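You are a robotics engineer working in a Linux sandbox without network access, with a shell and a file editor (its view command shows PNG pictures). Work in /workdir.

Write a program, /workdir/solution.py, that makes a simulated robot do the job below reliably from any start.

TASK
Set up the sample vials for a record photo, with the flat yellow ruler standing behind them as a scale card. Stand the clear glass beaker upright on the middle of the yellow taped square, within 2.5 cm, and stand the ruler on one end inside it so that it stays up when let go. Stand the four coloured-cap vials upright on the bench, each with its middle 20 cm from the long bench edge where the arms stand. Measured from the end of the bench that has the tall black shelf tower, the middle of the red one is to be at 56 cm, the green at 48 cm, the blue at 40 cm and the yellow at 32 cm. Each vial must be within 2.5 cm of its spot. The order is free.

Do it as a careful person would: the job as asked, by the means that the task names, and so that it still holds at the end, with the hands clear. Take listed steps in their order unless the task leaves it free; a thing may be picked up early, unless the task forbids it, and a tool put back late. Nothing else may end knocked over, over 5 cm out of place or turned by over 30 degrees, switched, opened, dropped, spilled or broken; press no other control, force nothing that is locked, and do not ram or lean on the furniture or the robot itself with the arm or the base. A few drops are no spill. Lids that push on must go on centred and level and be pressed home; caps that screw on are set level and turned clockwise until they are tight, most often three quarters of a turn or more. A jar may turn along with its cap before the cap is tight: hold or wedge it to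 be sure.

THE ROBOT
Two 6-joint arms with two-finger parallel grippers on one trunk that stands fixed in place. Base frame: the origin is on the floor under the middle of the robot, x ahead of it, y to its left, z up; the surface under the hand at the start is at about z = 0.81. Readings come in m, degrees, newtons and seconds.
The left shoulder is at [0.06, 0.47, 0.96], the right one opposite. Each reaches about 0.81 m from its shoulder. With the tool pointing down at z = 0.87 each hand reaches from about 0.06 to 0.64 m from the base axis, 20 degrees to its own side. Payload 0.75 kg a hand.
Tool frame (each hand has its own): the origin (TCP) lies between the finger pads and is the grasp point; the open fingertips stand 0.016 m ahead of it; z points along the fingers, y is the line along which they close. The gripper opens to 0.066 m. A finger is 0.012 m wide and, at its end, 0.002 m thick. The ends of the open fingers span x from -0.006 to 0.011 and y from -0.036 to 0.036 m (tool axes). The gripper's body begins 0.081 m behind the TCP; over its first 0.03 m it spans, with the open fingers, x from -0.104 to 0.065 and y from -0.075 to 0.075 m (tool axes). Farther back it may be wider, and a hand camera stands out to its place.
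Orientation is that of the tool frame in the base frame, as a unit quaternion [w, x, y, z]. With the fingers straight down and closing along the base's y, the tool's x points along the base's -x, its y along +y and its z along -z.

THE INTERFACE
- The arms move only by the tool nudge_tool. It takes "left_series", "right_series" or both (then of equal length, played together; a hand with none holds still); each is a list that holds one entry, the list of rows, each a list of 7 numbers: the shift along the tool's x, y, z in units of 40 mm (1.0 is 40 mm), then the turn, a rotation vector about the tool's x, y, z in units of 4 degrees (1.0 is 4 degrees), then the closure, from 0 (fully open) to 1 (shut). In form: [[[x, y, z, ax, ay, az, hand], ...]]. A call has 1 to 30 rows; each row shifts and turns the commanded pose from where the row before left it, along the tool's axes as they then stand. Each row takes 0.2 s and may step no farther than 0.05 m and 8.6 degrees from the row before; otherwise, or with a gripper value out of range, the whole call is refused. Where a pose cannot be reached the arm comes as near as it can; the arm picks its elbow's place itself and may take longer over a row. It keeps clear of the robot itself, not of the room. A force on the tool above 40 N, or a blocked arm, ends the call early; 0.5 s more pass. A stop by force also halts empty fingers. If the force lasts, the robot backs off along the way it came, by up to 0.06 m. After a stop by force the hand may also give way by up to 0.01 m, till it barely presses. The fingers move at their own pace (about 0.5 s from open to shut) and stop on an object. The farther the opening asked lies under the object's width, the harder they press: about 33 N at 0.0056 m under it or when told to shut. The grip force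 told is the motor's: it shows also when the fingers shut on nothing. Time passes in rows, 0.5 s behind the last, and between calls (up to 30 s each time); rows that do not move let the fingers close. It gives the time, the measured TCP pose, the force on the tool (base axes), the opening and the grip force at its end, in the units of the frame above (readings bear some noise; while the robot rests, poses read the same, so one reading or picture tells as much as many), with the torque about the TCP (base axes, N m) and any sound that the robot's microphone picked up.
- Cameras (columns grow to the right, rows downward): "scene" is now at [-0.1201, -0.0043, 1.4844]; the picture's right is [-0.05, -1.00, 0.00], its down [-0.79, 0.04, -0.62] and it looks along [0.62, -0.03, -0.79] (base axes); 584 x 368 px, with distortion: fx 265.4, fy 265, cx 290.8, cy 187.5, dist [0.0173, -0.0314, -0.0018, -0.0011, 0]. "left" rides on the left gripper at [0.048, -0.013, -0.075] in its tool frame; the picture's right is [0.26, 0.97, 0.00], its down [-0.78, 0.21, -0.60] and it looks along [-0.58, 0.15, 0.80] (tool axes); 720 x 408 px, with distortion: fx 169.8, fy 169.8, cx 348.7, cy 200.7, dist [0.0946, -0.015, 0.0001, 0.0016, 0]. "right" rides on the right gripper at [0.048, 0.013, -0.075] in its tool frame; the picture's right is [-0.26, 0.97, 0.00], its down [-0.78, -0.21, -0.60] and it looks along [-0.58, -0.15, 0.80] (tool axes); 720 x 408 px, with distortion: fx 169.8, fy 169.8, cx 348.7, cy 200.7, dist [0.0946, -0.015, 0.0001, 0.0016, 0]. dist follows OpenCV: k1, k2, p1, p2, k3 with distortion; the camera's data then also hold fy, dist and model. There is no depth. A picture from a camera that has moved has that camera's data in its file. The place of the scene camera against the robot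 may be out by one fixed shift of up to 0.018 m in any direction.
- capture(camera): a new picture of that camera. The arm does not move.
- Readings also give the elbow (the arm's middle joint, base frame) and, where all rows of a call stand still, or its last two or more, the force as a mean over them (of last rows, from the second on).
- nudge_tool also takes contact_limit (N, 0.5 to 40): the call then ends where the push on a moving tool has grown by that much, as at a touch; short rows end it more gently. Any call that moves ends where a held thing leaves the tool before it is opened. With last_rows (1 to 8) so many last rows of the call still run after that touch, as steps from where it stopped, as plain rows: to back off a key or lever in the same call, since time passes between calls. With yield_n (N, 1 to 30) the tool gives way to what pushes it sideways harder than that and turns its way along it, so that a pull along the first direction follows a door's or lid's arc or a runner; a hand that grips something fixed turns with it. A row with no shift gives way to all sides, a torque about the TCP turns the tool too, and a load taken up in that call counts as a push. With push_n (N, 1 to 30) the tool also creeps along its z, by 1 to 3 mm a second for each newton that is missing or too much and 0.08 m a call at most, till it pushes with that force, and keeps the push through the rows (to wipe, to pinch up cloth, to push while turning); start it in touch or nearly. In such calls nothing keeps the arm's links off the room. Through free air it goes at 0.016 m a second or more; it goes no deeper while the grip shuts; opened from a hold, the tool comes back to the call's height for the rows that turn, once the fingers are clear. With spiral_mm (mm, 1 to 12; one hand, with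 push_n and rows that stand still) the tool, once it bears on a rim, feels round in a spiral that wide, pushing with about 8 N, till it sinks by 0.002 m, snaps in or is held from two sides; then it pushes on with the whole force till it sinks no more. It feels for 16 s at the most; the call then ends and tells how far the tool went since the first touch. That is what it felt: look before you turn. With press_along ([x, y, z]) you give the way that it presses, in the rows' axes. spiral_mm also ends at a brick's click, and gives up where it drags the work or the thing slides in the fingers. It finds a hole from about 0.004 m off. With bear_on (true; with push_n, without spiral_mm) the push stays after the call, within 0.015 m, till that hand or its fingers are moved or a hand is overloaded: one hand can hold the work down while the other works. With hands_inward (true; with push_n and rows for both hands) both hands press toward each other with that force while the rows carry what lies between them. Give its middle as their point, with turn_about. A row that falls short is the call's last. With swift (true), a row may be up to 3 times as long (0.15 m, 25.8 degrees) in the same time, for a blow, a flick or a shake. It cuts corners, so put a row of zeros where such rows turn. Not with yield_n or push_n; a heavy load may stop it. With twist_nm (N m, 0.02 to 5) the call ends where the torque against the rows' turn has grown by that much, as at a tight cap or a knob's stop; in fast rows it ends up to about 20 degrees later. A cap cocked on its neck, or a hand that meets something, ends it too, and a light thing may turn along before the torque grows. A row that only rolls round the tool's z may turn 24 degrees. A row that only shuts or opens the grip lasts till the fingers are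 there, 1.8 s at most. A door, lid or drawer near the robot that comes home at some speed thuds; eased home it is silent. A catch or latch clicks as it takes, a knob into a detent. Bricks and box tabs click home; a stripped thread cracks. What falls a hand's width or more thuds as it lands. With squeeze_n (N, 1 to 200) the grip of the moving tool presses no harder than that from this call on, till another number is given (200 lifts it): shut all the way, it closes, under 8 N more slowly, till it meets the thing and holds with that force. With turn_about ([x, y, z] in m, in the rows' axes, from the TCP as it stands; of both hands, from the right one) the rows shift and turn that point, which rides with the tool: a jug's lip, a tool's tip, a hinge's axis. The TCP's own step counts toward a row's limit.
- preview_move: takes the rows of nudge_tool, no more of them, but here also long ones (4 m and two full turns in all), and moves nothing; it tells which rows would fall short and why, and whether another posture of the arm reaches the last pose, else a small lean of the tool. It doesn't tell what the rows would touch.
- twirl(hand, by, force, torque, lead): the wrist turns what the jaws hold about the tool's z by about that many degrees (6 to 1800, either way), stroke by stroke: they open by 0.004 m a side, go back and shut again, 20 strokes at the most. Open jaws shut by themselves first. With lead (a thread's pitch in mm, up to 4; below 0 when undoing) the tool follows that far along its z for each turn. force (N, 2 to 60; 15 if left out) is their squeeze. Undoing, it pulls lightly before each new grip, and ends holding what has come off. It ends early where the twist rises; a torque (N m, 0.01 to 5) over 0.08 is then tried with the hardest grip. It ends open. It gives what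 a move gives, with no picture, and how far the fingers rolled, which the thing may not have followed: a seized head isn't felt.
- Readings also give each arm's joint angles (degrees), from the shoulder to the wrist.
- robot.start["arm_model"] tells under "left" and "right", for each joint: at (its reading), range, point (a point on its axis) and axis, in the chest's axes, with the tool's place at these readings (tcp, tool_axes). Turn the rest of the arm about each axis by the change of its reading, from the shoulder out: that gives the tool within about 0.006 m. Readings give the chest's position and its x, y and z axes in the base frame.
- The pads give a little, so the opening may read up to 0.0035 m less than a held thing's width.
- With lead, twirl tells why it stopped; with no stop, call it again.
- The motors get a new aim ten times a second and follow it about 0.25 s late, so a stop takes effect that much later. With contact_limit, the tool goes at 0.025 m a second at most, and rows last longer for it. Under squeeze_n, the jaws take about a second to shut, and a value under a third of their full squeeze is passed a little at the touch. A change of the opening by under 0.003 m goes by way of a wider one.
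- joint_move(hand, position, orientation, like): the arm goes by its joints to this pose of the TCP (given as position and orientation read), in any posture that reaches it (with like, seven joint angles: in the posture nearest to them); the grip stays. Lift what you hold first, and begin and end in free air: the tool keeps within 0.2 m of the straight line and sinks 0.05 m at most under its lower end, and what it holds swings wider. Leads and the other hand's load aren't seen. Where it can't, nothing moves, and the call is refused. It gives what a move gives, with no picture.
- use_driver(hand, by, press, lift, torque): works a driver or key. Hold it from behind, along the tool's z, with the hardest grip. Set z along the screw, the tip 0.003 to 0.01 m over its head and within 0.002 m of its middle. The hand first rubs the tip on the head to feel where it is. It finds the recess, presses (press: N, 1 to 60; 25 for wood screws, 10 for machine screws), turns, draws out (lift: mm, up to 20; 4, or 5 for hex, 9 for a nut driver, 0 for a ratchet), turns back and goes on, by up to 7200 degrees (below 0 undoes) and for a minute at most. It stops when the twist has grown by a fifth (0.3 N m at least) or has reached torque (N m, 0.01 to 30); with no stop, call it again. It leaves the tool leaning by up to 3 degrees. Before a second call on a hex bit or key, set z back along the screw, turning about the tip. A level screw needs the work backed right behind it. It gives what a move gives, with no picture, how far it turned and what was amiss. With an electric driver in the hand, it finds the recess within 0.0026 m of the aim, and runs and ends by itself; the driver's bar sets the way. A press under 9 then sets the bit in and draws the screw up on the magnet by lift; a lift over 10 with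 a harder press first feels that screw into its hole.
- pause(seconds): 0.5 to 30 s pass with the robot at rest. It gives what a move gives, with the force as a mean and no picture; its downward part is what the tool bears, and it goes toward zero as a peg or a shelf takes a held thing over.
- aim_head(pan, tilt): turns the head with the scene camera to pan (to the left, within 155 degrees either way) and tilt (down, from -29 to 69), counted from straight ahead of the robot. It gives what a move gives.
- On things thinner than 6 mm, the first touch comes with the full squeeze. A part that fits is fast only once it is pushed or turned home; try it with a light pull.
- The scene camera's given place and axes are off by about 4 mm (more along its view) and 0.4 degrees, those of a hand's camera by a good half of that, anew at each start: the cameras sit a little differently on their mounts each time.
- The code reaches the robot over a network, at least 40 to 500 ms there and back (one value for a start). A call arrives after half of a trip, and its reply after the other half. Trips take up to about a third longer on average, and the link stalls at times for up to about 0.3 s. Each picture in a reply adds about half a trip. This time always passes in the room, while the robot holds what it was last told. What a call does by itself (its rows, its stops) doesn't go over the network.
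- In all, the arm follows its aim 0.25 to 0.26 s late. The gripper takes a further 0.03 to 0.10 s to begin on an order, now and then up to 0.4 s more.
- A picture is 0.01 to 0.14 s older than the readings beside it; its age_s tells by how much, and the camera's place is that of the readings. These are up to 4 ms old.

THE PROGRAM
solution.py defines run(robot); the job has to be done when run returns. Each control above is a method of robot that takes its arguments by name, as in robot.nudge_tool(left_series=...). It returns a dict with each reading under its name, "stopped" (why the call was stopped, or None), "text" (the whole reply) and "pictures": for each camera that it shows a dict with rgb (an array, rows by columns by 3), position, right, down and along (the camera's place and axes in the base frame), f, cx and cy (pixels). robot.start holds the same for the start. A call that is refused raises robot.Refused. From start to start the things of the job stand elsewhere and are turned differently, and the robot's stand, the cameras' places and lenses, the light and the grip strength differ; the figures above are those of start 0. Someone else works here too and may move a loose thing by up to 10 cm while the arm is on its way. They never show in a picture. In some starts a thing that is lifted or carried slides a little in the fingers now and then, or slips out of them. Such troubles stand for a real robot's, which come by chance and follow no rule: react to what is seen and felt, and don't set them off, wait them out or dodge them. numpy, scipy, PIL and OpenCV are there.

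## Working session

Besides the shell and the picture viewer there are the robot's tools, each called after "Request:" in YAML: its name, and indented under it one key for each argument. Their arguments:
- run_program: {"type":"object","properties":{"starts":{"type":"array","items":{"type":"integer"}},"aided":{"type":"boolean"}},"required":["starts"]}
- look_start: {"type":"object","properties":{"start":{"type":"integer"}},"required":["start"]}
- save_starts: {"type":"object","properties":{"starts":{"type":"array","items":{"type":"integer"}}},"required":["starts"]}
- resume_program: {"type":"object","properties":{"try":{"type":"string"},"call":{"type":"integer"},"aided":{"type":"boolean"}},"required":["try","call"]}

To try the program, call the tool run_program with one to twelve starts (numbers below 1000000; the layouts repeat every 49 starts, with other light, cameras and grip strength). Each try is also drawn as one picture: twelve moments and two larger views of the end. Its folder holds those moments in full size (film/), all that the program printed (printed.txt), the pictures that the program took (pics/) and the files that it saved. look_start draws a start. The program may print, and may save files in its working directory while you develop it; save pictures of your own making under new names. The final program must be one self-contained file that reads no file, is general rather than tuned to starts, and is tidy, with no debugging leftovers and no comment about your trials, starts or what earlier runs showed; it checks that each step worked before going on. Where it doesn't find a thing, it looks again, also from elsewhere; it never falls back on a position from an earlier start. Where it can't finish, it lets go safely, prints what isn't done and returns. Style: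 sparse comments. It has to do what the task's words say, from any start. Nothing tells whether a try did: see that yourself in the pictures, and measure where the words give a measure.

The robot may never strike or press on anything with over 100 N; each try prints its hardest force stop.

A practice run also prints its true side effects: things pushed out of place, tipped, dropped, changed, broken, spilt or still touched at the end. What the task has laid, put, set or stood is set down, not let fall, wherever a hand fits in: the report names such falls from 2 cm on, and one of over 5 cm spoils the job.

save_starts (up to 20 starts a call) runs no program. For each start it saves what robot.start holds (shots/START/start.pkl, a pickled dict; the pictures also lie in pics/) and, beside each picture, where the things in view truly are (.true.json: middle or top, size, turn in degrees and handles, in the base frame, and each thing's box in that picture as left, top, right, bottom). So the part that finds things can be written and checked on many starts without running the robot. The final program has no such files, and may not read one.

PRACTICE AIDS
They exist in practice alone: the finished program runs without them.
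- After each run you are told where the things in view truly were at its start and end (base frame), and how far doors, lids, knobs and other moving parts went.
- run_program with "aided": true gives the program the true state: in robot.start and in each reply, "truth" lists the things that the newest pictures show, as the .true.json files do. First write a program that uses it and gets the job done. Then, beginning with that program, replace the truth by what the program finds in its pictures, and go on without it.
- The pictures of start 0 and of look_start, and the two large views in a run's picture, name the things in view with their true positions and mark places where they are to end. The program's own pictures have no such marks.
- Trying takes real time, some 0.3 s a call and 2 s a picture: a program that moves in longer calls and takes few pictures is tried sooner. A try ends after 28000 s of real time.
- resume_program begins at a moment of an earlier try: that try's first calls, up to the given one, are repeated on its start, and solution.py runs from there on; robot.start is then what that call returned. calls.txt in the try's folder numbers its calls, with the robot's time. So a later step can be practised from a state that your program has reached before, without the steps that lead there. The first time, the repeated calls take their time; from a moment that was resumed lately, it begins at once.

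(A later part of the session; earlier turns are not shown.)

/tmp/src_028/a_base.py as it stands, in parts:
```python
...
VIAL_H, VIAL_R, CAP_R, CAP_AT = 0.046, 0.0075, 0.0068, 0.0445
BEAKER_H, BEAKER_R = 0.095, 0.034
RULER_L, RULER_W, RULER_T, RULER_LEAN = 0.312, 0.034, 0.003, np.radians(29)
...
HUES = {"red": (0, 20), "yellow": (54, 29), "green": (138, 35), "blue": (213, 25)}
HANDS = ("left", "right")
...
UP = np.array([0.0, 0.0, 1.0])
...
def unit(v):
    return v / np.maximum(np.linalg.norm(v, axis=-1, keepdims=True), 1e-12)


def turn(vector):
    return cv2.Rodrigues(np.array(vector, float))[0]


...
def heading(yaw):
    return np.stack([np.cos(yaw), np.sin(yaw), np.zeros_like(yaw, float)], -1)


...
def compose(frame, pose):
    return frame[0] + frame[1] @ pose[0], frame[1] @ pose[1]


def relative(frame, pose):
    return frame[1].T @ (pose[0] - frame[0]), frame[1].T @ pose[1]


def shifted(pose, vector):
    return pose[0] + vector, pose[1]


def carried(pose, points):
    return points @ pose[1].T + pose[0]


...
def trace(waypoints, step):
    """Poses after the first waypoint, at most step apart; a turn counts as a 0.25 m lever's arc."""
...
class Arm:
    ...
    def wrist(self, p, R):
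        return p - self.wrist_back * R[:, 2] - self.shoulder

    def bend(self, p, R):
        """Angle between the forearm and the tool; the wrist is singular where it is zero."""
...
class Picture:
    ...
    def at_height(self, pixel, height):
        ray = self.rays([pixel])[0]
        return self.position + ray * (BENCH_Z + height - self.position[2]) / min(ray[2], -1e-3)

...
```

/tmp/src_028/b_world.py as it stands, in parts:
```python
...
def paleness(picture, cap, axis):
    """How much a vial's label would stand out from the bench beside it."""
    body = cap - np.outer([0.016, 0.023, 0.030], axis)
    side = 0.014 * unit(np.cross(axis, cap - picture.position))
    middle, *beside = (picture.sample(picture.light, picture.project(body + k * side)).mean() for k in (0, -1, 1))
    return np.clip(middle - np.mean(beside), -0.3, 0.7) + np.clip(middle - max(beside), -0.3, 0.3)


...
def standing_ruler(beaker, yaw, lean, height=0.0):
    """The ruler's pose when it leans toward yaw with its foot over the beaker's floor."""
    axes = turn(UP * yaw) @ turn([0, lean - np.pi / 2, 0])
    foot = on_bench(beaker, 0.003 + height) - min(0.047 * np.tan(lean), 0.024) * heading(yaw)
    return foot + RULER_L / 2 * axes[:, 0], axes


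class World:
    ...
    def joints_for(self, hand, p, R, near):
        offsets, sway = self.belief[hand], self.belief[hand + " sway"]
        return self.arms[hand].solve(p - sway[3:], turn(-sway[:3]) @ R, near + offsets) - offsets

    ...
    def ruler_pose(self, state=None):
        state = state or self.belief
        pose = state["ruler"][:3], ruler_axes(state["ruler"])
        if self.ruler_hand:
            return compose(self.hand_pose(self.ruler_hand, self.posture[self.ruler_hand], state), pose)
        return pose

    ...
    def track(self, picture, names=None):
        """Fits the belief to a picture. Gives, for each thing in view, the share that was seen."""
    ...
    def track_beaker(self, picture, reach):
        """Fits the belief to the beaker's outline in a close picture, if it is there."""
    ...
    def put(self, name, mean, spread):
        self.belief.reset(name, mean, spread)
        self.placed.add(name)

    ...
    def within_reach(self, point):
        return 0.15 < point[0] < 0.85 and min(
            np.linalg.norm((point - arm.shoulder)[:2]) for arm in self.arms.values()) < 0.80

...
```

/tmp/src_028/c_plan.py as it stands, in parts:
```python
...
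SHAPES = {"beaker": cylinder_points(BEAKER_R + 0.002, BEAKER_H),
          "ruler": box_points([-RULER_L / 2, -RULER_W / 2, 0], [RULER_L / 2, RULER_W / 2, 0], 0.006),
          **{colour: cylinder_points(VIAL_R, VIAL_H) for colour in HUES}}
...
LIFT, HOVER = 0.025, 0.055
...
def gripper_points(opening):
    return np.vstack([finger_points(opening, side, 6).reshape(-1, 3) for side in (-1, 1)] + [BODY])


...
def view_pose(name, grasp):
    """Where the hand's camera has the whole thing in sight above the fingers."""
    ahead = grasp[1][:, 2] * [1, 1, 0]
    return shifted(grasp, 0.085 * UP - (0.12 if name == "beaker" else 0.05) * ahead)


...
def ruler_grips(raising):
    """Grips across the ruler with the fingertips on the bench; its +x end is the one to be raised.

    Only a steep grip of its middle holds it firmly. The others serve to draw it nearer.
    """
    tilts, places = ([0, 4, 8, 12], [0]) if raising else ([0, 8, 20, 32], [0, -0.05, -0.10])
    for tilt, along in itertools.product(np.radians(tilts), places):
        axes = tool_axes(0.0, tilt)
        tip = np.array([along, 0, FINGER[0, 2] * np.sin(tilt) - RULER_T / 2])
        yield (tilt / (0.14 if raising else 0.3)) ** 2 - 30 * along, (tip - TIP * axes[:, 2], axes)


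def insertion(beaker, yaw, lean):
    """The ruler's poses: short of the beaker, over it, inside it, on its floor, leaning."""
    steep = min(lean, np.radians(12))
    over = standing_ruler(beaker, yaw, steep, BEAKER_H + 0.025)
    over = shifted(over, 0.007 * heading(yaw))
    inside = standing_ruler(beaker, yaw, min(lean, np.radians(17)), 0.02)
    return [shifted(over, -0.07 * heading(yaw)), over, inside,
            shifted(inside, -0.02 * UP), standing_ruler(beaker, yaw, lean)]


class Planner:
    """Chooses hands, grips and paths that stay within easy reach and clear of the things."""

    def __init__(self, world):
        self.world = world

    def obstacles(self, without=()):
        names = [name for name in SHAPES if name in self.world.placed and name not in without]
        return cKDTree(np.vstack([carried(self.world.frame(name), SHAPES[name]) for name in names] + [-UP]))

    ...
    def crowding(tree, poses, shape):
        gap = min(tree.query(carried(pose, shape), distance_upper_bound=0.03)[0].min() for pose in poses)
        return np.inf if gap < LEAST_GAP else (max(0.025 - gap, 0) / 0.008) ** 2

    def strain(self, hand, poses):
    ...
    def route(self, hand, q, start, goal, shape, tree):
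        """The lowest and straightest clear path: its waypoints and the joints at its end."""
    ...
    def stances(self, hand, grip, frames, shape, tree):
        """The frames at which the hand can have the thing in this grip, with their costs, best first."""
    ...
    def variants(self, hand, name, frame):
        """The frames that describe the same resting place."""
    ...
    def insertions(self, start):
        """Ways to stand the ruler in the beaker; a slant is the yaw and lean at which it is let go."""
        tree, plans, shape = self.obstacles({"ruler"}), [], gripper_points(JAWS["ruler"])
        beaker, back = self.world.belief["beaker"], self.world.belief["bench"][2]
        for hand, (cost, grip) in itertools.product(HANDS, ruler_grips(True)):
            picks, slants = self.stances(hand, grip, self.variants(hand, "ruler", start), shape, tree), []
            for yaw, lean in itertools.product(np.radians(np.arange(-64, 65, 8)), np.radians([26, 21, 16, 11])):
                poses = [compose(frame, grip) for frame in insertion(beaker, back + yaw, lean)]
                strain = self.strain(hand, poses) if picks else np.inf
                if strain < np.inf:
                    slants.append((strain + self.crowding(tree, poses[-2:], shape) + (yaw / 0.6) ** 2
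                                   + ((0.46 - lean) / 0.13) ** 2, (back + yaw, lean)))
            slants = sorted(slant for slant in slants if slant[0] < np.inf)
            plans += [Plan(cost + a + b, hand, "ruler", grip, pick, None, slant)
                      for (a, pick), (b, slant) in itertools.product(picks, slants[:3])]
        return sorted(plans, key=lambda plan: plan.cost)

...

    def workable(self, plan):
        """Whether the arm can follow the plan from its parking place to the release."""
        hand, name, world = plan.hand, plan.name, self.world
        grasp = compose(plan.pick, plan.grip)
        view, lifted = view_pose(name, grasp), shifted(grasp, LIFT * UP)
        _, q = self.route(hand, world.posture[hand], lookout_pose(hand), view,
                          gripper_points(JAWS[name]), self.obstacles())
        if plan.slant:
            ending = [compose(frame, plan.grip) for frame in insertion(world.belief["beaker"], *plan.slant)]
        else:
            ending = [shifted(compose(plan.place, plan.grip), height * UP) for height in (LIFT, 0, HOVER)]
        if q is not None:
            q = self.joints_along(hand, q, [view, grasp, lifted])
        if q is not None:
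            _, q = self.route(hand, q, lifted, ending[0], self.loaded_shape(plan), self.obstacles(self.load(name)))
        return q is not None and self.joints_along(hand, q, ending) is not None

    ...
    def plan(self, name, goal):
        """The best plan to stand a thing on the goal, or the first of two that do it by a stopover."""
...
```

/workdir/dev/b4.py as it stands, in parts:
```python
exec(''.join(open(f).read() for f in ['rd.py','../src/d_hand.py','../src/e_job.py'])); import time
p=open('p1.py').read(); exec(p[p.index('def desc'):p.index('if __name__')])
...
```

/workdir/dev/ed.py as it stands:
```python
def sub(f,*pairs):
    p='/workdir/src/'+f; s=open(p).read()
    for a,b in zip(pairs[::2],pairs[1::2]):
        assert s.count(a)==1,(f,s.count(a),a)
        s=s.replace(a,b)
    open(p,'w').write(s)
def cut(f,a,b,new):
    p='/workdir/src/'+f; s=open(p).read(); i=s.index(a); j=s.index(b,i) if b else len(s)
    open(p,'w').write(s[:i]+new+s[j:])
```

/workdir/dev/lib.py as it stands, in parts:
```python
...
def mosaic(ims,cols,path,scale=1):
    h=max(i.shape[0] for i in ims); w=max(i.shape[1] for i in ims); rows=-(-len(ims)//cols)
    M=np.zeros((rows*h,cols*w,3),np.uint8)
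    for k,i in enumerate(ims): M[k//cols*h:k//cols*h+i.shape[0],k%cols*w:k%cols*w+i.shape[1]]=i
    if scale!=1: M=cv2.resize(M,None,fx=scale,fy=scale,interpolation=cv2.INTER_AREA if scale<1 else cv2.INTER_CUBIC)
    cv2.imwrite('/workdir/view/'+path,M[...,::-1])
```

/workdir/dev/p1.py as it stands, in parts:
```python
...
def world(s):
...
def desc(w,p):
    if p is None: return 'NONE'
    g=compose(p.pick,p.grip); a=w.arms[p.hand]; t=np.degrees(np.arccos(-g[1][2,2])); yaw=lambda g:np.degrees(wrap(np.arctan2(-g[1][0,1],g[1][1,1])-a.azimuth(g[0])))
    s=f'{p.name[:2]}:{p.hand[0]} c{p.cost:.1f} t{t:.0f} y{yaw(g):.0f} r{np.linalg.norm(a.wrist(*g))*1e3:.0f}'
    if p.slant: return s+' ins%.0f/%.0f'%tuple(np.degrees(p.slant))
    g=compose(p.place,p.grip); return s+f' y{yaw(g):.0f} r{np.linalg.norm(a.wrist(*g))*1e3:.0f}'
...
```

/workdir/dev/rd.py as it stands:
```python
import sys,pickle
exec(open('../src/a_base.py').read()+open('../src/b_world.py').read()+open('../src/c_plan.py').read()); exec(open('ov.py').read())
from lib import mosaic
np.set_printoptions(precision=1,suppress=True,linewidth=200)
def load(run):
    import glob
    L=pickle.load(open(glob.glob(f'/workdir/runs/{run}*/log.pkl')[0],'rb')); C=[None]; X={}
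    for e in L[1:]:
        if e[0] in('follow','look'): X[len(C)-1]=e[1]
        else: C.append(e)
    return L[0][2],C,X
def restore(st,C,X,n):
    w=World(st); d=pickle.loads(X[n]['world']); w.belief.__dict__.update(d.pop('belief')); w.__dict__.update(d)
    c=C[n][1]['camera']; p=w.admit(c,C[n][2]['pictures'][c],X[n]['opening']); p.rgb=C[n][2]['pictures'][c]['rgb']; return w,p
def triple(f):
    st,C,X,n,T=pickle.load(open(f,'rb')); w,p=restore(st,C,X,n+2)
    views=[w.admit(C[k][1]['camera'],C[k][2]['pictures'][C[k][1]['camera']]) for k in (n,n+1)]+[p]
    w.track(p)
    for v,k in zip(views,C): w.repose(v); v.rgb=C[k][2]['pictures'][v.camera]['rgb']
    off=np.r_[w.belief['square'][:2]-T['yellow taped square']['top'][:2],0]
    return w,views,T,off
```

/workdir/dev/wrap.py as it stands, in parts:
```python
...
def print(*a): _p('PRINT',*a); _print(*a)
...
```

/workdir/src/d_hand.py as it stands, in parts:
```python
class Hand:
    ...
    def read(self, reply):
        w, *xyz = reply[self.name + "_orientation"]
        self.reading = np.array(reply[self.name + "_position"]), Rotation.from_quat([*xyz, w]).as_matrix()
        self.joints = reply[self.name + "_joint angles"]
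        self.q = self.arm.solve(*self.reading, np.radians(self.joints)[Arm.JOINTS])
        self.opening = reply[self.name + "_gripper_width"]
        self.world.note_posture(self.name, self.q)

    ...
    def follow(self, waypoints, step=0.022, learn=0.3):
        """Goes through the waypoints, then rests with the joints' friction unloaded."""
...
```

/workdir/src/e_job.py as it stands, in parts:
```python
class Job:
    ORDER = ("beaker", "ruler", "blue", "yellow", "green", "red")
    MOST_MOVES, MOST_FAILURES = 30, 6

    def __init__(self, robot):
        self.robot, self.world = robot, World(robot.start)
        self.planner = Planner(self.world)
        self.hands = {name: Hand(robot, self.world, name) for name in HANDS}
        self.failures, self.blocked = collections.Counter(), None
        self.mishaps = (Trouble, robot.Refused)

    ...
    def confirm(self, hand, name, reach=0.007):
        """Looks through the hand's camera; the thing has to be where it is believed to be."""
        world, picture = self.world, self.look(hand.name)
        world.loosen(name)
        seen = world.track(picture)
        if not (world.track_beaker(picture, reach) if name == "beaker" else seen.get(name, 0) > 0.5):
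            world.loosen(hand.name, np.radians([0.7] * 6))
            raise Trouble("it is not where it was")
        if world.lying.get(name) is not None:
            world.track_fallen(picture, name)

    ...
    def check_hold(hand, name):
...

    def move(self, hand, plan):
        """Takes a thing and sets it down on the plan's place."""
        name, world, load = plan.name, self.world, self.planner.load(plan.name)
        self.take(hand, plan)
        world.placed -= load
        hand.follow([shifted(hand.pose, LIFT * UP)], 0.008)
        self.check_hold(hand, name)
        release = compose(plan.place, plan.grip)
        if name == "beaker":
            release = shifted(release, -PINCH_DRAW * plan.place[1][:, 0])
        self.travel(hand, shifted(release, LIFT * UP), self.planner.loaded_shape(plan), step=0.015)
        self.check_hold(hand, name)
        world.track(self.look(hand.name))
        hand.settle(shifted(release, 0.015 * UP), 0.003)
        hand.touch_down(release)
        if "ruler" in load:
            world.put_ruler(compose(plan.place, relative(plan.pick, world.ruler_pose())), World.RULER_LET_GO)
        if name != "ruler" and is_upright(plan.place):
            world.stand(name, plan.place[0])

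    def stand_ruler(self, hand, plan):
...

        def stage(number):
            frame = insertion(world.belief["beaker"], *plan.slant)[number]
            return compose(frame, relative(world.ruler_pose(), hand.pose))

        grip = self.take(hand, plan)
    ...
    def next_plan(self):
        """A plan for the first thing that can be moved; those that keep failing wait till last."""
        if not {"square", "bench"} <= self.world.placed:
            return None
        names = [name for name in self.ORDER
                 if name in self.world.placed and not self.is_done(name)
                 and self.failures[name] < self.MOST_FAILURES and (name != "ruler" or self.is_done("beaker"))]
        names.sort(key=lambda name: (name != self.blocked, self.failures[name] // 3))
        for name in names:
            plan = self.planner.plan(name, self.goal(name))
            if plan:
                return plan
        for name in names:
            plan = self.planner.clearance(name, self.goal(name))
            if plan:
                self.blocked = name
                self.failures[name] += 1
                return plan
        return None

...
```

```bash
cd /workdir/runs; grep 'SURVEY\|^PLAN\|PRINT' 029_start103/trace.txt | sed -n '14,36p' | cut -c1-215; echo; grep 'SURVEY\|^PLAN\|PRINT' 029_start108/trace.txt | sed -n '20,40p' | cut -c1-215; echo;  grep 'SURVEY\|^PLAN\|PRINT' 029_start105/trace.txt | sed -n '16,30p' | cut -c1-215
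```

```text
PLAN ru:l c2.4 t8 y-28 r459 ins-0/26
PRINT ruler: the left arm was stopped: stopped in row 9 (left hand): the held thing left the tool; the commanded pose is now the measured one
SURVEY t=290 bea[545.  87.] ben[ 240. -348.] blu[ 401. -159.] gre[489. 274.] red[450. 314.]L rul[383. 144. 811.] squ[548.  86.] yel[ 463. -162.] ruler [123.9   0.    0. ] benchyaw -0.1
PLAN ru:l c1.1 t8 y-11 r434 ins-0/26
PRINT DROP (2, 0.5102826404306517)
PRINT ruler: the left arm was stopped: stopped in row 14 (left hand): the held thing left the tool; the commanded pose is now the measured one
SURVEY t=340 bea[550.  86.] ben[ 240. -348.] blu[ 401. -160.] gre[489. 274.] red[449. 315.]L rul[418.  89. 812.] squ[548.  86.] yel[ 463. -162.] ruler [154.9   0.   -0. ] benchyaw -0.1
PLAN ye:r c0.2 t28 y-24 r425 y0 r490
SURVEY t=402 bea[544.  87.] ben[ 239. -348.] blu[ 400. -160.] gre[489. 274.] red[449. 315.]L rul[418.  89. 812.] squ[548.  85.] yel[443. -26.] ruler [154.8   0.   -0. ] benchyaw -0.1
PLAN gr:l c0.1 t20 y0 r408 y-12 r447
SURVEY t=465 bea[544.  86.] ben[ 239. -348.] blu[ 400. -160.] gre[439. 131.] red[449. 315.]L rul[417.  88. 812.] squ[548.  85.] yel[443. -26.] ruler [154.8   0.   -0. ] benchyaw -0.1
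PLAN re:l c0.5 t34 y41 r497 y-25 r308
SURVEY t=530 bea[544.  86.] ben[ 239. -348.] blu[ 401. -160.] gre[439. 130.] red[439. 210.] rul[417.  88. 812.] squ[548.  85.] yel[443. -26.] ruler [154.9   0.   -0. ] benchyaw -0.1
PLAN ye:r c0.1 t28 y0 r494 y0 r459
PRINT yellow: it is not where it was
SURVEY t=588 bea[546.  86.] ben[ 239. -348.] blu[ 401. -160.] gre[439. 131.] red[439. 210.] rul[418.  89. 812.] squ[548.  86.] yel[444. -25.] ruler [154.9   0.   -0. ] benchyaw -0.1
PLAN ye:r c0.1 t28 y0 r495 y0 r459
PRINT yellow: it is not where it was
SURVEY t=648 bea[544.  88.] ben[ 240. -347.] blu[ 401. -159.] gre[439. 131.] red[439. 210.] rul[418.  89. 812.] squ[548.  86.] yel[444. -25.] ruler [154.9   0.   -0. ] benchyaw -0.1
PLAN ye:r c0.1 t28 y0 r495 y0 r459
PRINT yellow: it is not where it was
SURVEY t=707 bea[544.  88.] ben[ 240. -347.] blu[ 401. -159.] gre[439. 131.] red[439. 211.] rul[418.  89. 812.] squ[548.  86.] yel[444. -25.] ruler [154.9   0.   -0. ] benchyaw -0.1
PLAN ye:r c0.1 t28 y0 r495 y0 r459

SURVEY t=363 bea[541. -17.] ben[ 236. -440.] blu[437. -40.] gre[467. 159.] red[385. 194.] rul[476. -31. 812.] squ[542.  -6.] yel[ 437. -118.] ruler [138.7   0.    0. ] benchyaw 0.1
PLAN re:l c0.5 t20 y0 r364 y48 r474
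SURVEY t=426 bea[540. -17.] ben[ 236. -440.] blu[437. -41.] gre[466. 159.] red[438. 117.] rul[475. -31. 812.] squ[542.  -6.] yel[ 438. -118.] ruler [138.7   0.    0. ] benchyaw 0.1
PLAN NONE
SURVEY t=465 bea[541. -16.] ben[ 236. -440.] blu[437. -40.] gre[467. 159.] red[439. 118.] rul[476. -31. 812.] squ[542.  -6.] yel[ 438. -119.] ruler [138.5   0.    0. ] benchyaw 0.1
PLAN NONE
SURVEY t=524 bea[539. -18.] ben[ 236. -440.] gre[466. 159.] red[439. 118.] rul[475. -31. 812.] squ[542.  -6.] yel[ 438. -119.] ruler [138.6   0.    0. ] benchyaw 0.1
PLAN ye:r c0.0 t20 y0 r452 y0 r412
PRINT yellow: it is not where it was
SURVEY t=601 bea[541. -16.] ben[ 236. -440.] blu[436. -41.] gre[467. 159.] red[439. 118.] rul[476. -31. 812.] squ[542.  -6.] yel[ 437. -118.] ruler [138.6   0.    0. ] benchyaw 0.1
PLAN NONE
SURVEY t=640 bea[541. -16.] ben[ 236. -440.] blu[437. -41.] gre[467. 159.] red[439. 118.] rul[476. -31. 812.] squ[542.  -6.] yel[ 438. -119.] ruler [138.5   0.    0. ] benchyaw 0.1
PLAN NONE
SURVEY t=698 bea[541. -18.] ben[ 236. -440.] gre[467. 159.] red[439. 118.] rul[475. -31. 812.] squ[542.  -6.] yel[ 438. -119.] ruler [138.5   0.    0. ] benchyaw 0.1
PLAN ye:r c0.0 t20 y0 r452 y0 r412
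PRINT yellow: it is not where it was
SURVEY t=776 bea[540. -17.] ben[ 236. -440.] blu[436. -41.] gre[467. 159.] red[439. 118.] rul[475. -31. 812.] squ[542.  -6.] yel[ 438. -118.] ruler [138.6  -0.   -0. ] benchyaw 0.1
PLAN NONE
SURVEY t=816 bea[541. -16.] ben[ 236. -440.] blu[437. -40.] gre[467. 159.] red[439. 118.] rul[476. -31. 812.] squ[542.  -6.] yel[ 438. -119.] ruler [138.5   0.    0. ] benchyaw 0.1
PLAN NONE
SURVEY t=874 bea[539. -18.] ben[ 236. -440.] blu[665. 603.] gre[467. 159.] red[439. 118.] rul[475. -30. 812.] squ[542.  -6.] yel[ 438. -119.] ruler [138.6   0.    0. ] benchyaw 0.1

SURVEY t=343 bea[546. -10.] ben[ 235. -446.] blu[435. -46.] gre[435.  28.] red[436. 112.] squ[543. -10.] yel[ 437. -126.] ruler None benchyaw 0.1
PLAN NONE
SURVEY t=360 bea[545.  -9.] ben[ 235. -446.] blu[435. -46.] gre[435.  29.] red[436. 112.] squ[543. -10.] yel[ 438. -126.] ruler None benchyaw 0.1
PLAN NONE
SURVEY t=390 bea[542.  -9.] ben[ 235. -446.] blu[435. -46.] gre[435.  29.] red[704. 735.] squ[543. -10.] yel[ 438. -126.] ruler None benchyaw 0.1
PLAN re:l c4.9 t45 y0 r552 y-36 r408
PRINT red: it is not where it was
SURVEY t=429 bea[543.  -9.] ben[ 235. -446.] blu[435. -46.] gre[435.  29.] red[436. 111.] squ[543. -10.] yel[ 438. -126.] ruler None benchyaw 0.1
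PLAN NONE
SURVEY t=446 bea[545.  -9.] ben[ 235. -446.] blu[435. -46.] gre[435.  29.] red[436. 111.] squ[543. -10.] yel[ 438. -126.] ruler None benchyaw 0.1
PLAN NONE
SURVEY t=475 bea[542.  -9.] ben[ 235. -446.] blu[435. -45.] gre[435.  29.] red[436. 111.] squ[543. -10.] yel[ 438. -126.] ruler None benchyaw 0.1
PLAN NONE
SURVEY t=502 bea[544.  -9.] ben[ 235. -446.] blu[435. -46.] gre[435.  29.] red[436. 111.] squ[543. -10.] yel[ 438. -126.] ruler None benchyaw 0.1
PLAN NONE
```

```bash
cd /workdir/runs; grep -B8 -m1 'PRINT yellow' 029_start103/trace.txt | cut -c1-150; grep -B8 -m1 'PRINT yellow' 029_start108/trace.txt | cut -c1-150; cd ../dev; python3 - <<E
import cv2,numpy as np
from lib import mosaic
ims=[cv2.imread(f'/workdir/runs/{f}')[0:600,300:1100,::-1] for f in ('029_start103/ov211_right.jpg','029_start108/ov206_right.jpg')]
mosaic(ims,2,'yel.png')
E
```

```text
  #206 r jaws 0.04 -> 39.9 0.0 [419.6 -44.9 933.2]
  #207 r to [442. -28. 902.] err [ 1.  -0.9 -3.6] rot 0.5 F [ 2.  1. -2.] w 39.9 (0.015, 0.3)
      T 
  #208 see right sq0.7 ru0.9 be0.5 ye1.0
  #209 r to [442. -28. 892.] err [-0.8 -0.4 -1.1] rot 0.2 F [-6. -7. -5.] w 39.9 (0.008, 0.7)
  #210 r to [442. -28. 847.] err [ 1.3 -0.   0.2] rot 0.1 F [ 6.  9. -2.] w 39.9 (0.008, 0.3)
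      T 
  #211 see right sq0.7 ru0.6 ye0.0
PRINT yellow: it is not where it was
  #201 r jaws 0.04 -> 39.8 0.1 [ 425.3 -132.6  934.1]
  #202 r to [ 437. -121.  903.] err [ 0.7  1.4 -0.6] rot 0.4 F [ 1.  1. -2.] w 39.8 (0.015, 0.3)
      T 
  #203 see right sq0.8 ru0.9 ye1.0
  #204 r to [ 436. -122.  893.] err [2.1 0.8 0.8] rot 0.1 F [8. 6. 1.] w 39.8 (0.008, 0.7)
  #205 r to [ 436. -122.  848.] err [-0.3 -1.   0.4] rot 0.1 F [-3. -2. -2.] w 39.8 (0.008, 0.3)
      T 
  #206 see right sq0.7 ru0.6 ye0.0
PRINT yellow: it is not where it was
```

View /workdir/view/yel.png

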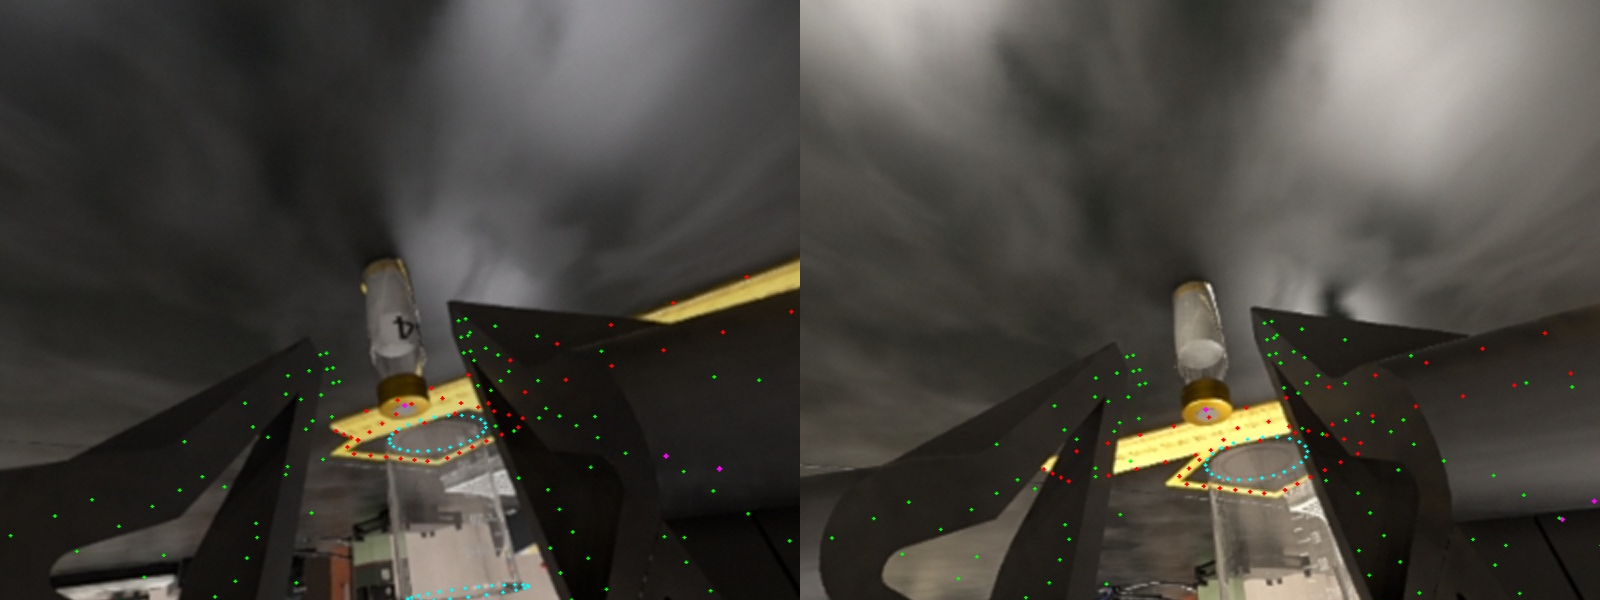

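```bash
cd /workdir/dev; cat p1.py; cat p4.py | head -50; ls ../shots | tr '\n' ' '; python3 - <<E
from rd import *
for run,n in (('029_start103',211),('029_start108',206),('029_start108',203),('029_start103',208),('029_start103',227)):
    st,C,X=load(run); w,p=restore(st,C,X,n); w.track(p); cap=w.belief['yellow']
    print(run,n,[round(float(paleness(p,cap+d,UP)),2) for d in np.array([[0,0,0],[0,.003,0],[0,.006,0],[0,.012,0],[0,-.012,0],[.01,0,0],[-.01,0,0],[0,.04,0],[-.04,0,0]])])
st,C,X=load('029_start103'); print(st['arm_model']['left']['range'])
w,p=restore(st,C,X,4)
E
```

```text
import sys,time,pickle
exec(open('../src/a_base.py').read()+open('../src/b_world.py').read()+open('../src/c_plan.py').read())
from lib import truth
def world(s):
    st=pickle.load(open(f'../shots/{s}/start.pkl','rb')); w=World(st); T=truth(s); g=lambda n:[t for t in T if n in t['name']]
    sq=np.array(g('square')[0]['top'][:2]); w.put('square',[*sq,0],[1e-3]*3); w.put('bench',[*(sq-[.312,.44]),0],[1e-3]*3)
    w.put('beaker',g('beaker')[0]['centre'][:2],[1e-3]*2); r=g('ruler')[0]; w.put_ruler((on_bench(r['centre'],.0015),turn(UP*np.radians(r['yaw']))),[1e-3]*6)
    V=sorted([t['centre'] for t in g('sample vial')],key=lambda c:c[1]); V=sorted(V[:2])+sorted(V[2:])
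    for c,v in zip(['blue','yellow','red','green'],V): w.put(c,on_bench(v,CAP_AT),[1e-3]*3)
    w.overview=w.admit('scene',st['pictures']['scene']); w.is_bare=lambda spot:True
    for h in HANDS: w.posture[h]=w.joints_for(h,*lookout_pose(h),w.posture[h])
    return w
def desc(w,p):
    if p is None: return 'NONE'
    g=compose(p.pick,p.grip); a=w.arms[p.hand]; t=np.degrees(np.arccos(-g[1][2,2])); yaw=lambda g:np.degrees(wrap(np.arctan2(-g[1][0,1],g[1][1,1])-a.azimuth(g[0])))
    s=f'{p.name[:2]}:{p.hand[0]} c{p.cost:.1f} t{t:.0f} y{yaw(g):.0f} r{np.linalg.norm(a.wrist(*g))*1e3:.0f}'
    if p.slant: return s+' ins%.0f/%.0f'%tuple(np.degrees(p.slant))
    g=compose(p.place,p.grip); return s+f' y{yaw(g):.0f} r{np.linalg.norm(a.wrist(*g))*1e3:.0f}'
if __name__=='__main__':
  for s in sys.argv[1:]:
    w=world(s); pl=Planner(w); t0=time.time(); out=[]
    def do(n,goal):
        for k in range(3):
            p=pl.plan(n,goal); out.append(desc(w,p))
            if p is None: return
            w.put(n,p.place[0][:2] if n=='beaker' else on_bench(p.place[0],CAP_AT),[1e-3]*(2 if n=='beaker' else 3))
            if np.linalg.norm(p.place[0][:2]-goal)<1e-3: return
    do('beaker',w.belief['square'][:2])
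    p=pl.plan('ruler',None); out.append(desc(w,p))
    w.put_ruler(standing_ruler(w.belief['beaker'],p.slant[0] if p and p.slant else 0,np.radians(30)),[1e-3]*6)
    for c in ['blue','yellow','green','red']: do(c,w.belief['bench'][:2]+[.2,ROW_FROM_END[c]])
    print(s,' | '.join(out),f'{time.time()-t0:.0f}s',flush=True)
exec(open('p1.py').read().split("if __name__")[0])
w=world('3'); pl=Planner(w); a=w.arms['right']
for d in (.72,.74,.76,.77,.78,.787,.795):
    w.put('beaker',(a.shoulder+d*heading(np.radians(21)))[:2],[1e-3]*2); t=time.time()
    p=pl.plan('beaker',w.belief['square'][:2]); print(d,desc(w,p),p and p.place[0].round(2),'%.0fs'%(time.time()-t))
0 1 10 11 12 13 14 15 16 17 18 19 2 3 4 5 6 7 8 9 029_start103 211 [0.88, -0.43, 0.87, 0.06, -0.45, 0.45, 0.37, -0.6, -0.31]
029_start108 206 [0.92, 0.68, 0.95, -0.32, -0.57, 0.46, 0.77, -0.5, -0.09]
029_start108 203 [1.0, 1.0, 0.91, -0.56, -0.6, 0.67, 0.65, 0.31, -0.38]
029_start103 208 [1.0, 0.47, 0.46, -0.35, -0.6, -0.05, 0.12, -0.13, -0.36]
029_start103 227 [0.81, -0.54, 0.76, 0.03, -0.46, 0.45, 0.36, -0.6, -0.2]
[[-175.0, 175.0], [-104.0, 70.0], [0.0, 0.0], [2.0, 178.0], [-175.0, 175.0], [-105.0, 126.0], [-175.0, 175.0]]
```

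```bash
cd /workdir/dev; python3 - <<'E'
from ed import *
cut('c_plan.py','def insertion(beaker','class Planner','''def raising(frame):
    """The ruler's poses as it is tipped upright about its foot, so that it has not far to fall."""
    foot = carried(frame, np.array([-RULER_L / 2, 0, 0])) + 0.018 * UP
    tipped = [frame[1] @ turn([0, -angle, 0]) for angle in np.linspace(0, np.pi / 2, 5)]
    return [(foot + RULER_L / 2 * axes[:, 0], axes) for axes in tipped]


def insertion(beaker, yaw, lean):
    """The ruler's poses: short of the beaker, over it, inside it, on its floor, leaning.

    It travels upright, so that its weight does not draw it out of the fingertips.
    """
    over = standing_ruler(beaker, yaw, 0.0, BEAKER_H + 0.025)
    inside = standing_ruler(beaker, yaw, min(lean, np.radians(14)), 0.02)
    return [shifted(over, -0.07 * heading(yaw)), over, inside,
            shifted(inside, -0.02 * UP), standing_ruler(beaker, yaw, lean)]


''')
sub('c_plan.py','''            picks, slants = self.stances(hand, grip, self.variants(hand, "ruler", start), shape, tree), []
''','''            picks, slants = [], []
            for effort, pick in self.stances(hand, grip, self.variants(hand, "ruler", start), shape, tree):
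                poses = [compose(frame, grip) for frame in raising(pick)]
                effort += self.strain(hand, poses[1:]) + self.crowding(tree, trace(poses, 0.015), shape)
                picks += [(effort, pick)] * int(effort < np.inf)
''',
'''        view, lifted = view_pose(name, grasp), shifted(grasp, LIFT * UP)
''','''        view = view_pose(name, grasp)
''',
'''        if plan.slant:
            ending = [compose(frame, plan.grip) for frame in insertion(world.belief["beaker"], *plan.slant)]
        else:
''','''        if plan.slant:
            lifting = [compose(frame, plan.grip) for frame in raising(plan.pick)]
            ending = [compose(frame, plan.grip) for frame in insertion(world.belief["beaker"], *plan.slant)]
        else:
            lifting = [shifted(grasp, self.lift_off(name, plan.pick))]
''',
'''[view, grasp, lifted])''','''[view, grasp, *lifting])''',
'''self.route(hand, q, lifted, ending[0],''','''self.route(hand, q, lifting[-1], ending[0],''',
'''    def workable(self, plan):''','''    def lift_off(self, name, frame):
        """The shift that takes a thing off the bench and clear of the others next to it."""
        points, shift = carried(frame, SHAPES[name]), LIFT * UP
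        for other in self.world.placed & {"beaker", *HUES} - {name}:
            apart = (points - self.world.frame(other)[0]) * [1, 1, 0]
            nearest = min(apart, key=np.linalg.norm)
            gap = np.linalg.norm(nearest) - (VIAL_R if other in HUES else BEAKER_R)
            shift = shift + max(0.018 - gap, 0) * unit(nearest)
        return shift

    def workable(self, plan):''',
'''([0, 8, 20, 32], [0, -0.05, -0.10])''','''([0, 8, 20, 32], [0, -0.05, -0.10, -0.13])''')
sub('e_job.py','''        hand.follow([shifted(hand.pose, LIFT * UP)], 0.008)
        self.check_hold(hand, name)
        release''','''        hand.follow([shifted(hand.pose, self.planner.lift_off(name, plan.pick))], 0.008)
        self.check_hold(hand, name)
        release''',
'''        def stage(number):
            frame = insertion(world.belief["beaker"], *plan.slant)[number]
            return compose(frame, relative(world.ruler_pose(), hand.pose))
''','''        def holding(frame):
            return compose(frame, relative(world.ruler_pose(), hand.pose))

        def stage(number):
            return holding(insertion(world.belief["beaker"], *plan.slant)[number])
''',
'''        hand.follow([shifted(hand.pose, LIFT * UP)], 0.008)
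        self.check_hold(hand, "ruler")''','''        hand.follow([holding(frame) for frame in raising(world.ruler_pose())], 0.033)
        self.check_hold(hand, "ruler")''',
'''        if not (world.track_beaker(picture, reach) if name == "beaker" else seen.get(name, 0) > 0.5):
''','''        there = world.track_beaker(picture, reach) if name == "beaker" else seen.get(name, 0) > 0.5
        if name == "yellow" and not there:  # its cap may merge with the tape or the ruler behind it
            there = paleness(picture, world.belief[name], world.frame(name)[1][:, 2]) > 0.6
        if not there:
''',
'MOST_MOVES, MOST_FAILURES = 30, 6','MOST_MOVES, MOST_FAILURES = 40, 12','self.failures[name] // 3','self.failures[name] // 4')
sub('b_world.py','''        return 0.15 < point[0] < 0.85 and min(
''','''        """Whether a point lies on the clear part of the bench round the square, and near an arm."""
        aside = point[1] - self.belief["square"][1] if "square" in self.placed else 0.0
        return 0.15 < point[0] < 0.85 and abs(aside) < 0.50 and min(
''')
E
cat > p5.py <<'E'
exec(open('p1.py').read().split("if __name__")[0])
for s in sys.argv[1:]:
    w=world(s); pl=Planner(w); t0=time.time(); w.put('beaker',w.belief['square'][:2],[1e-3]*2)
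    p=pl.plan('ruler',None); t=time.time()-t0; x=''
    if p and p.slant:
        a=w.arms[p.hand]; q=w.joints_for(p.hand,*compose(p.pick,p.grip),w.posture[p.hand]); Q=[]
        for f in raising(p.pick): q=w.joints_for(p.hand,*compose(f,p.grip),q)
        g=compose(f,p.grip); x=f'raised q {np.degrees(q).round()} wrist {((a.wrist(*g)+a.shoulder)*1e3).round()}'
    print(s,(w.belief['ruler'][:2]*1e3).round(),'%.0f'%np.degrees(w.belief['ruler'][3]),desc(w,p),x,'%.0fs'%t,flush=True)
E
python3 p5.py 0 1 2 3 4 5 6 7 8 9 > /tmp/a.txt & python3 p5.py 10 11 12 13 14 15 16 17 18 19 > /tmp/b.txt; wait; cat /tmp/a.txt /tmp/b.txt
```

```text
0 [388. -49.] 92 NONE  51s
1 [342.  14.] 100 NONE  56s
2 [301. 104.] -90 NONE  30s
3 [380.  -7.] -83 NONE  40s
4 [349. -81.] 91 NONE  50s
5 [330.  94.] 85 NONE  74s
6 [313.  72.] 87 NONE  51s
7 [305.  13.] 108 NONE  64s
8 [343.  55.] -94 NONE  52s
9 [341.  -8.] -107 NONE  52s
10 [321.  59.] 92 NONE  48s
11 [ 336. -241.] -85 NONE  39s
12 [287.  63.] 106 NONE  19s
13 [308.  91.] 91 NONE  46s
14 [328.  19.] -105 NONE  51s
15 [340.  40.] -90 NONE  77s
16 [318.  29.] -63 NONE  46s
17 [288.  83.] 82 NONE  27s
18 [279.  44.] -87 NONE  63s
19 [312.  77.] 62 NONE  51s
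```

```bash
cd /workdir/dev; cat > p6.py <<'E'
exec(open('p1.py').read().split("if __name__")[0])
for s in sys.argv[1:]:
    w=world(s); pl=Planner(w); w.put('beaker',w.belief['square'][:2],[1e-3]*2); tree=pl.obstacles({'ruler'}); shape=gripper_points(.056)
    for hand in HANDS:
      a=w.arms[hand]
      for c,grip in list(ruler_grips(True))[::2]:
        for e,pick in pl.stances(hand,grip,pl.variants(hand,'ruler',w.frame('ruler')),shape,tree):
            P=[compose(f,grip) for f in raising(pick)]; q=w.posture[hand]; print(s,hand,'c%.1f e%.1f'%(c,e),'crowd %.1f'%pl.crowding(tree,trace(P,.015),shape))
            for p in P+[compose(f,grip) for f in insertion(w.belief['beaker'],0,.45)]:
                q=w.joints_for(hand,*p,q); print('    ',np.degrees(q).round(),'r%.0f bend %.0f'%(np.linalg.norm(a.wrist(*p))*1e3,np.degrees(a.bend(*p))))
E
python3 p6.py 1
```

```text
1 left c0.0 e2.8 crowd 0.0
     [ 58.  44.  64.  -0.  72. -22.] r542 bend 72
     [ 54.  24.  90.  13.  46. -34.] r468 bend 46
     [ 47.   9. 113.  53.  29. -74.] r383 bend 29
     [  36.    1.  132.  104.   42. -130.] r300 bend 42
     [  23.    7.  145.  120.   75. -156.] r237 bend 75
     [  68.   37.   67.  264.   68. -255.] r535 bend 68
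     [  61.   44.   54.  265.   61. -261.] r564 bend 61
     [  58.   52.   50.  279.   56. -265.] r571 bend 56
     [  58.   53.   52.  277.   56. -262.] r569 bend 56
     [  55.   58.   37.  298.   57. -282.] r591 bend 57
1 left c0.0 e7.2 crowd 0.0
     [ 58.  44.  64.   0.  72. 158.] r542 bend 72
     [ 61.  74.  -3.  -8. 129. 158.] r637 bend 123
     [ 64.  75.  -3. -12. 147. 159.] r735 bend 143
     [ 66.  78.  -3. -10. 162. 165.] r822 bend 159
     [ 67.  82.  -3.  -5. 176. 173.] r891 bend 167
     [ 68.  37.  67. -96.  68. 105.] r535 bend 68
     [ 61.  44.  54. -95.  61.  99.] r564 bend 61
     [ 58.  52.  50. -81.  56.  95.] r571 bend 56
     [ 58.  53.  52. -83.  56.  98.] r569 bend 56
     [ 55.  58.  37. -62.  57.  78.] r591 bend 57
1 left c1.0 e0.6 crowd 0.0
     [ 57.  38.  75.   4.  60. -25.] r515 bend 60
     [ 52.  21.  98.  24.  36. -44.] r441 bend 36
     [  45.    8.  118.   78.   28. -100.] r360 bend 28
     [  34.    4.  135.  117.   51. -143.] r285 bend 51
     [  23.   14.  145.  124.   87. -163.] r237 bend 87
     [  67.   39.   70.  255.   72. -247.] r529 bend 72
     [  61.   46.   57.  254.   64. -252.] r559 bend 64
     [  58.   53.   54.  267.   58. -254.] r565 bend 58
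     [  58.   55.   54.  265.   58. -251.] r563 bend 58
     [  56.   57.   44.  284.   55. -269.] r581 bend 55
1 right c1.0 e3.2 crowd 0.0
     [ 58.  44.  63.   6.  67. -44.] r544 bend 66
     [ 50.  29.  84.  30.  50. -66.] r488 bend 50
     [  40.   20.  100.   65.   49. -101.] r432 bend 49
     [  29.   19.  112.   91.   66. -129.] r388 bend 66
     [  19.   27.  117.  102.   91. -145.] r367 bend 91
     [  67.   35.   76.  253.   72. -244.] r511 bend 72
     [  60.   42.   64.  252.   64. -247.] r542 bend 64
     [  57.   49.   62.  264.   57. -249.] r548 bend 57
     [  57.   51.   62.  262.   58. -247.] r547 bend 58
     [  55.   52.   54.  281.   53. -264.] r565 bend 53
```

```bash
cd /workdir/dev; python3 - <<'E'
exec(open('p1.py').read().split("if __name__")[0])
w=world('1'); np.set_printoptions(precision=3,suppress=True); print(w.arms['left'].points, w.arms['left'].wrist_back)
from rd import load,restore,mosaic
st,C,X=load('024_start98'); w,p=restore(st,C,X,80)
for h in (0,.03,.06,.09,.12): print(h,p.at_height([420/1.5,408/1.5],h),p.at_height([700/1.5,394/1.5],h))
w,p=restore(st,C,X,82)
for h in (0,.03,.06,.09,.12): print(h,p.at_height([150/1.5,(770-612)/1.5],h),p.at_height([158/1.5,(620-612)/1.5],h))
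E
```

```text
[[0.06  0.47  0.912]
 [0.06  0.47  0.96 ]
 [0.12  0.367 1.242]
 [0.219 0.196 1.275]
 [0.269 0.111 1.291]
 [0.268 0.112 1.186]] 0.19971527232537825
0 [ 0.2 -0.   0.8] [ 0.2 -0.4  0.8]
0.03 [ 0.2 -0.   0.8] [ 0.2 -0.4  0.8]
0.06 [ 0.2 -0.   0.9] [ 0.2 -0.4  0.9]
0.09 [ 0.1 -0.   0.9] [ 0.1 -0.4  0.9]
0.12 [ 0.1 -0.   0.9] [ 0.1 -0.4  0.9]
0 [ 0.2 -0.4  0.8] [0.2 0.  0.8]
0.03 [ 0.2 -0.3  0.8] [0.2 0.1 0.8]
0.06 [ 0.2 -0.2  0.9] [0.2 0.1 0.9]
0.09 [ 0.2 -0.1  0.9] [0.2 0.2 0.9]
0.12 [ 0.2 -0.   0.9] [0.2 0.2 0.9]
```

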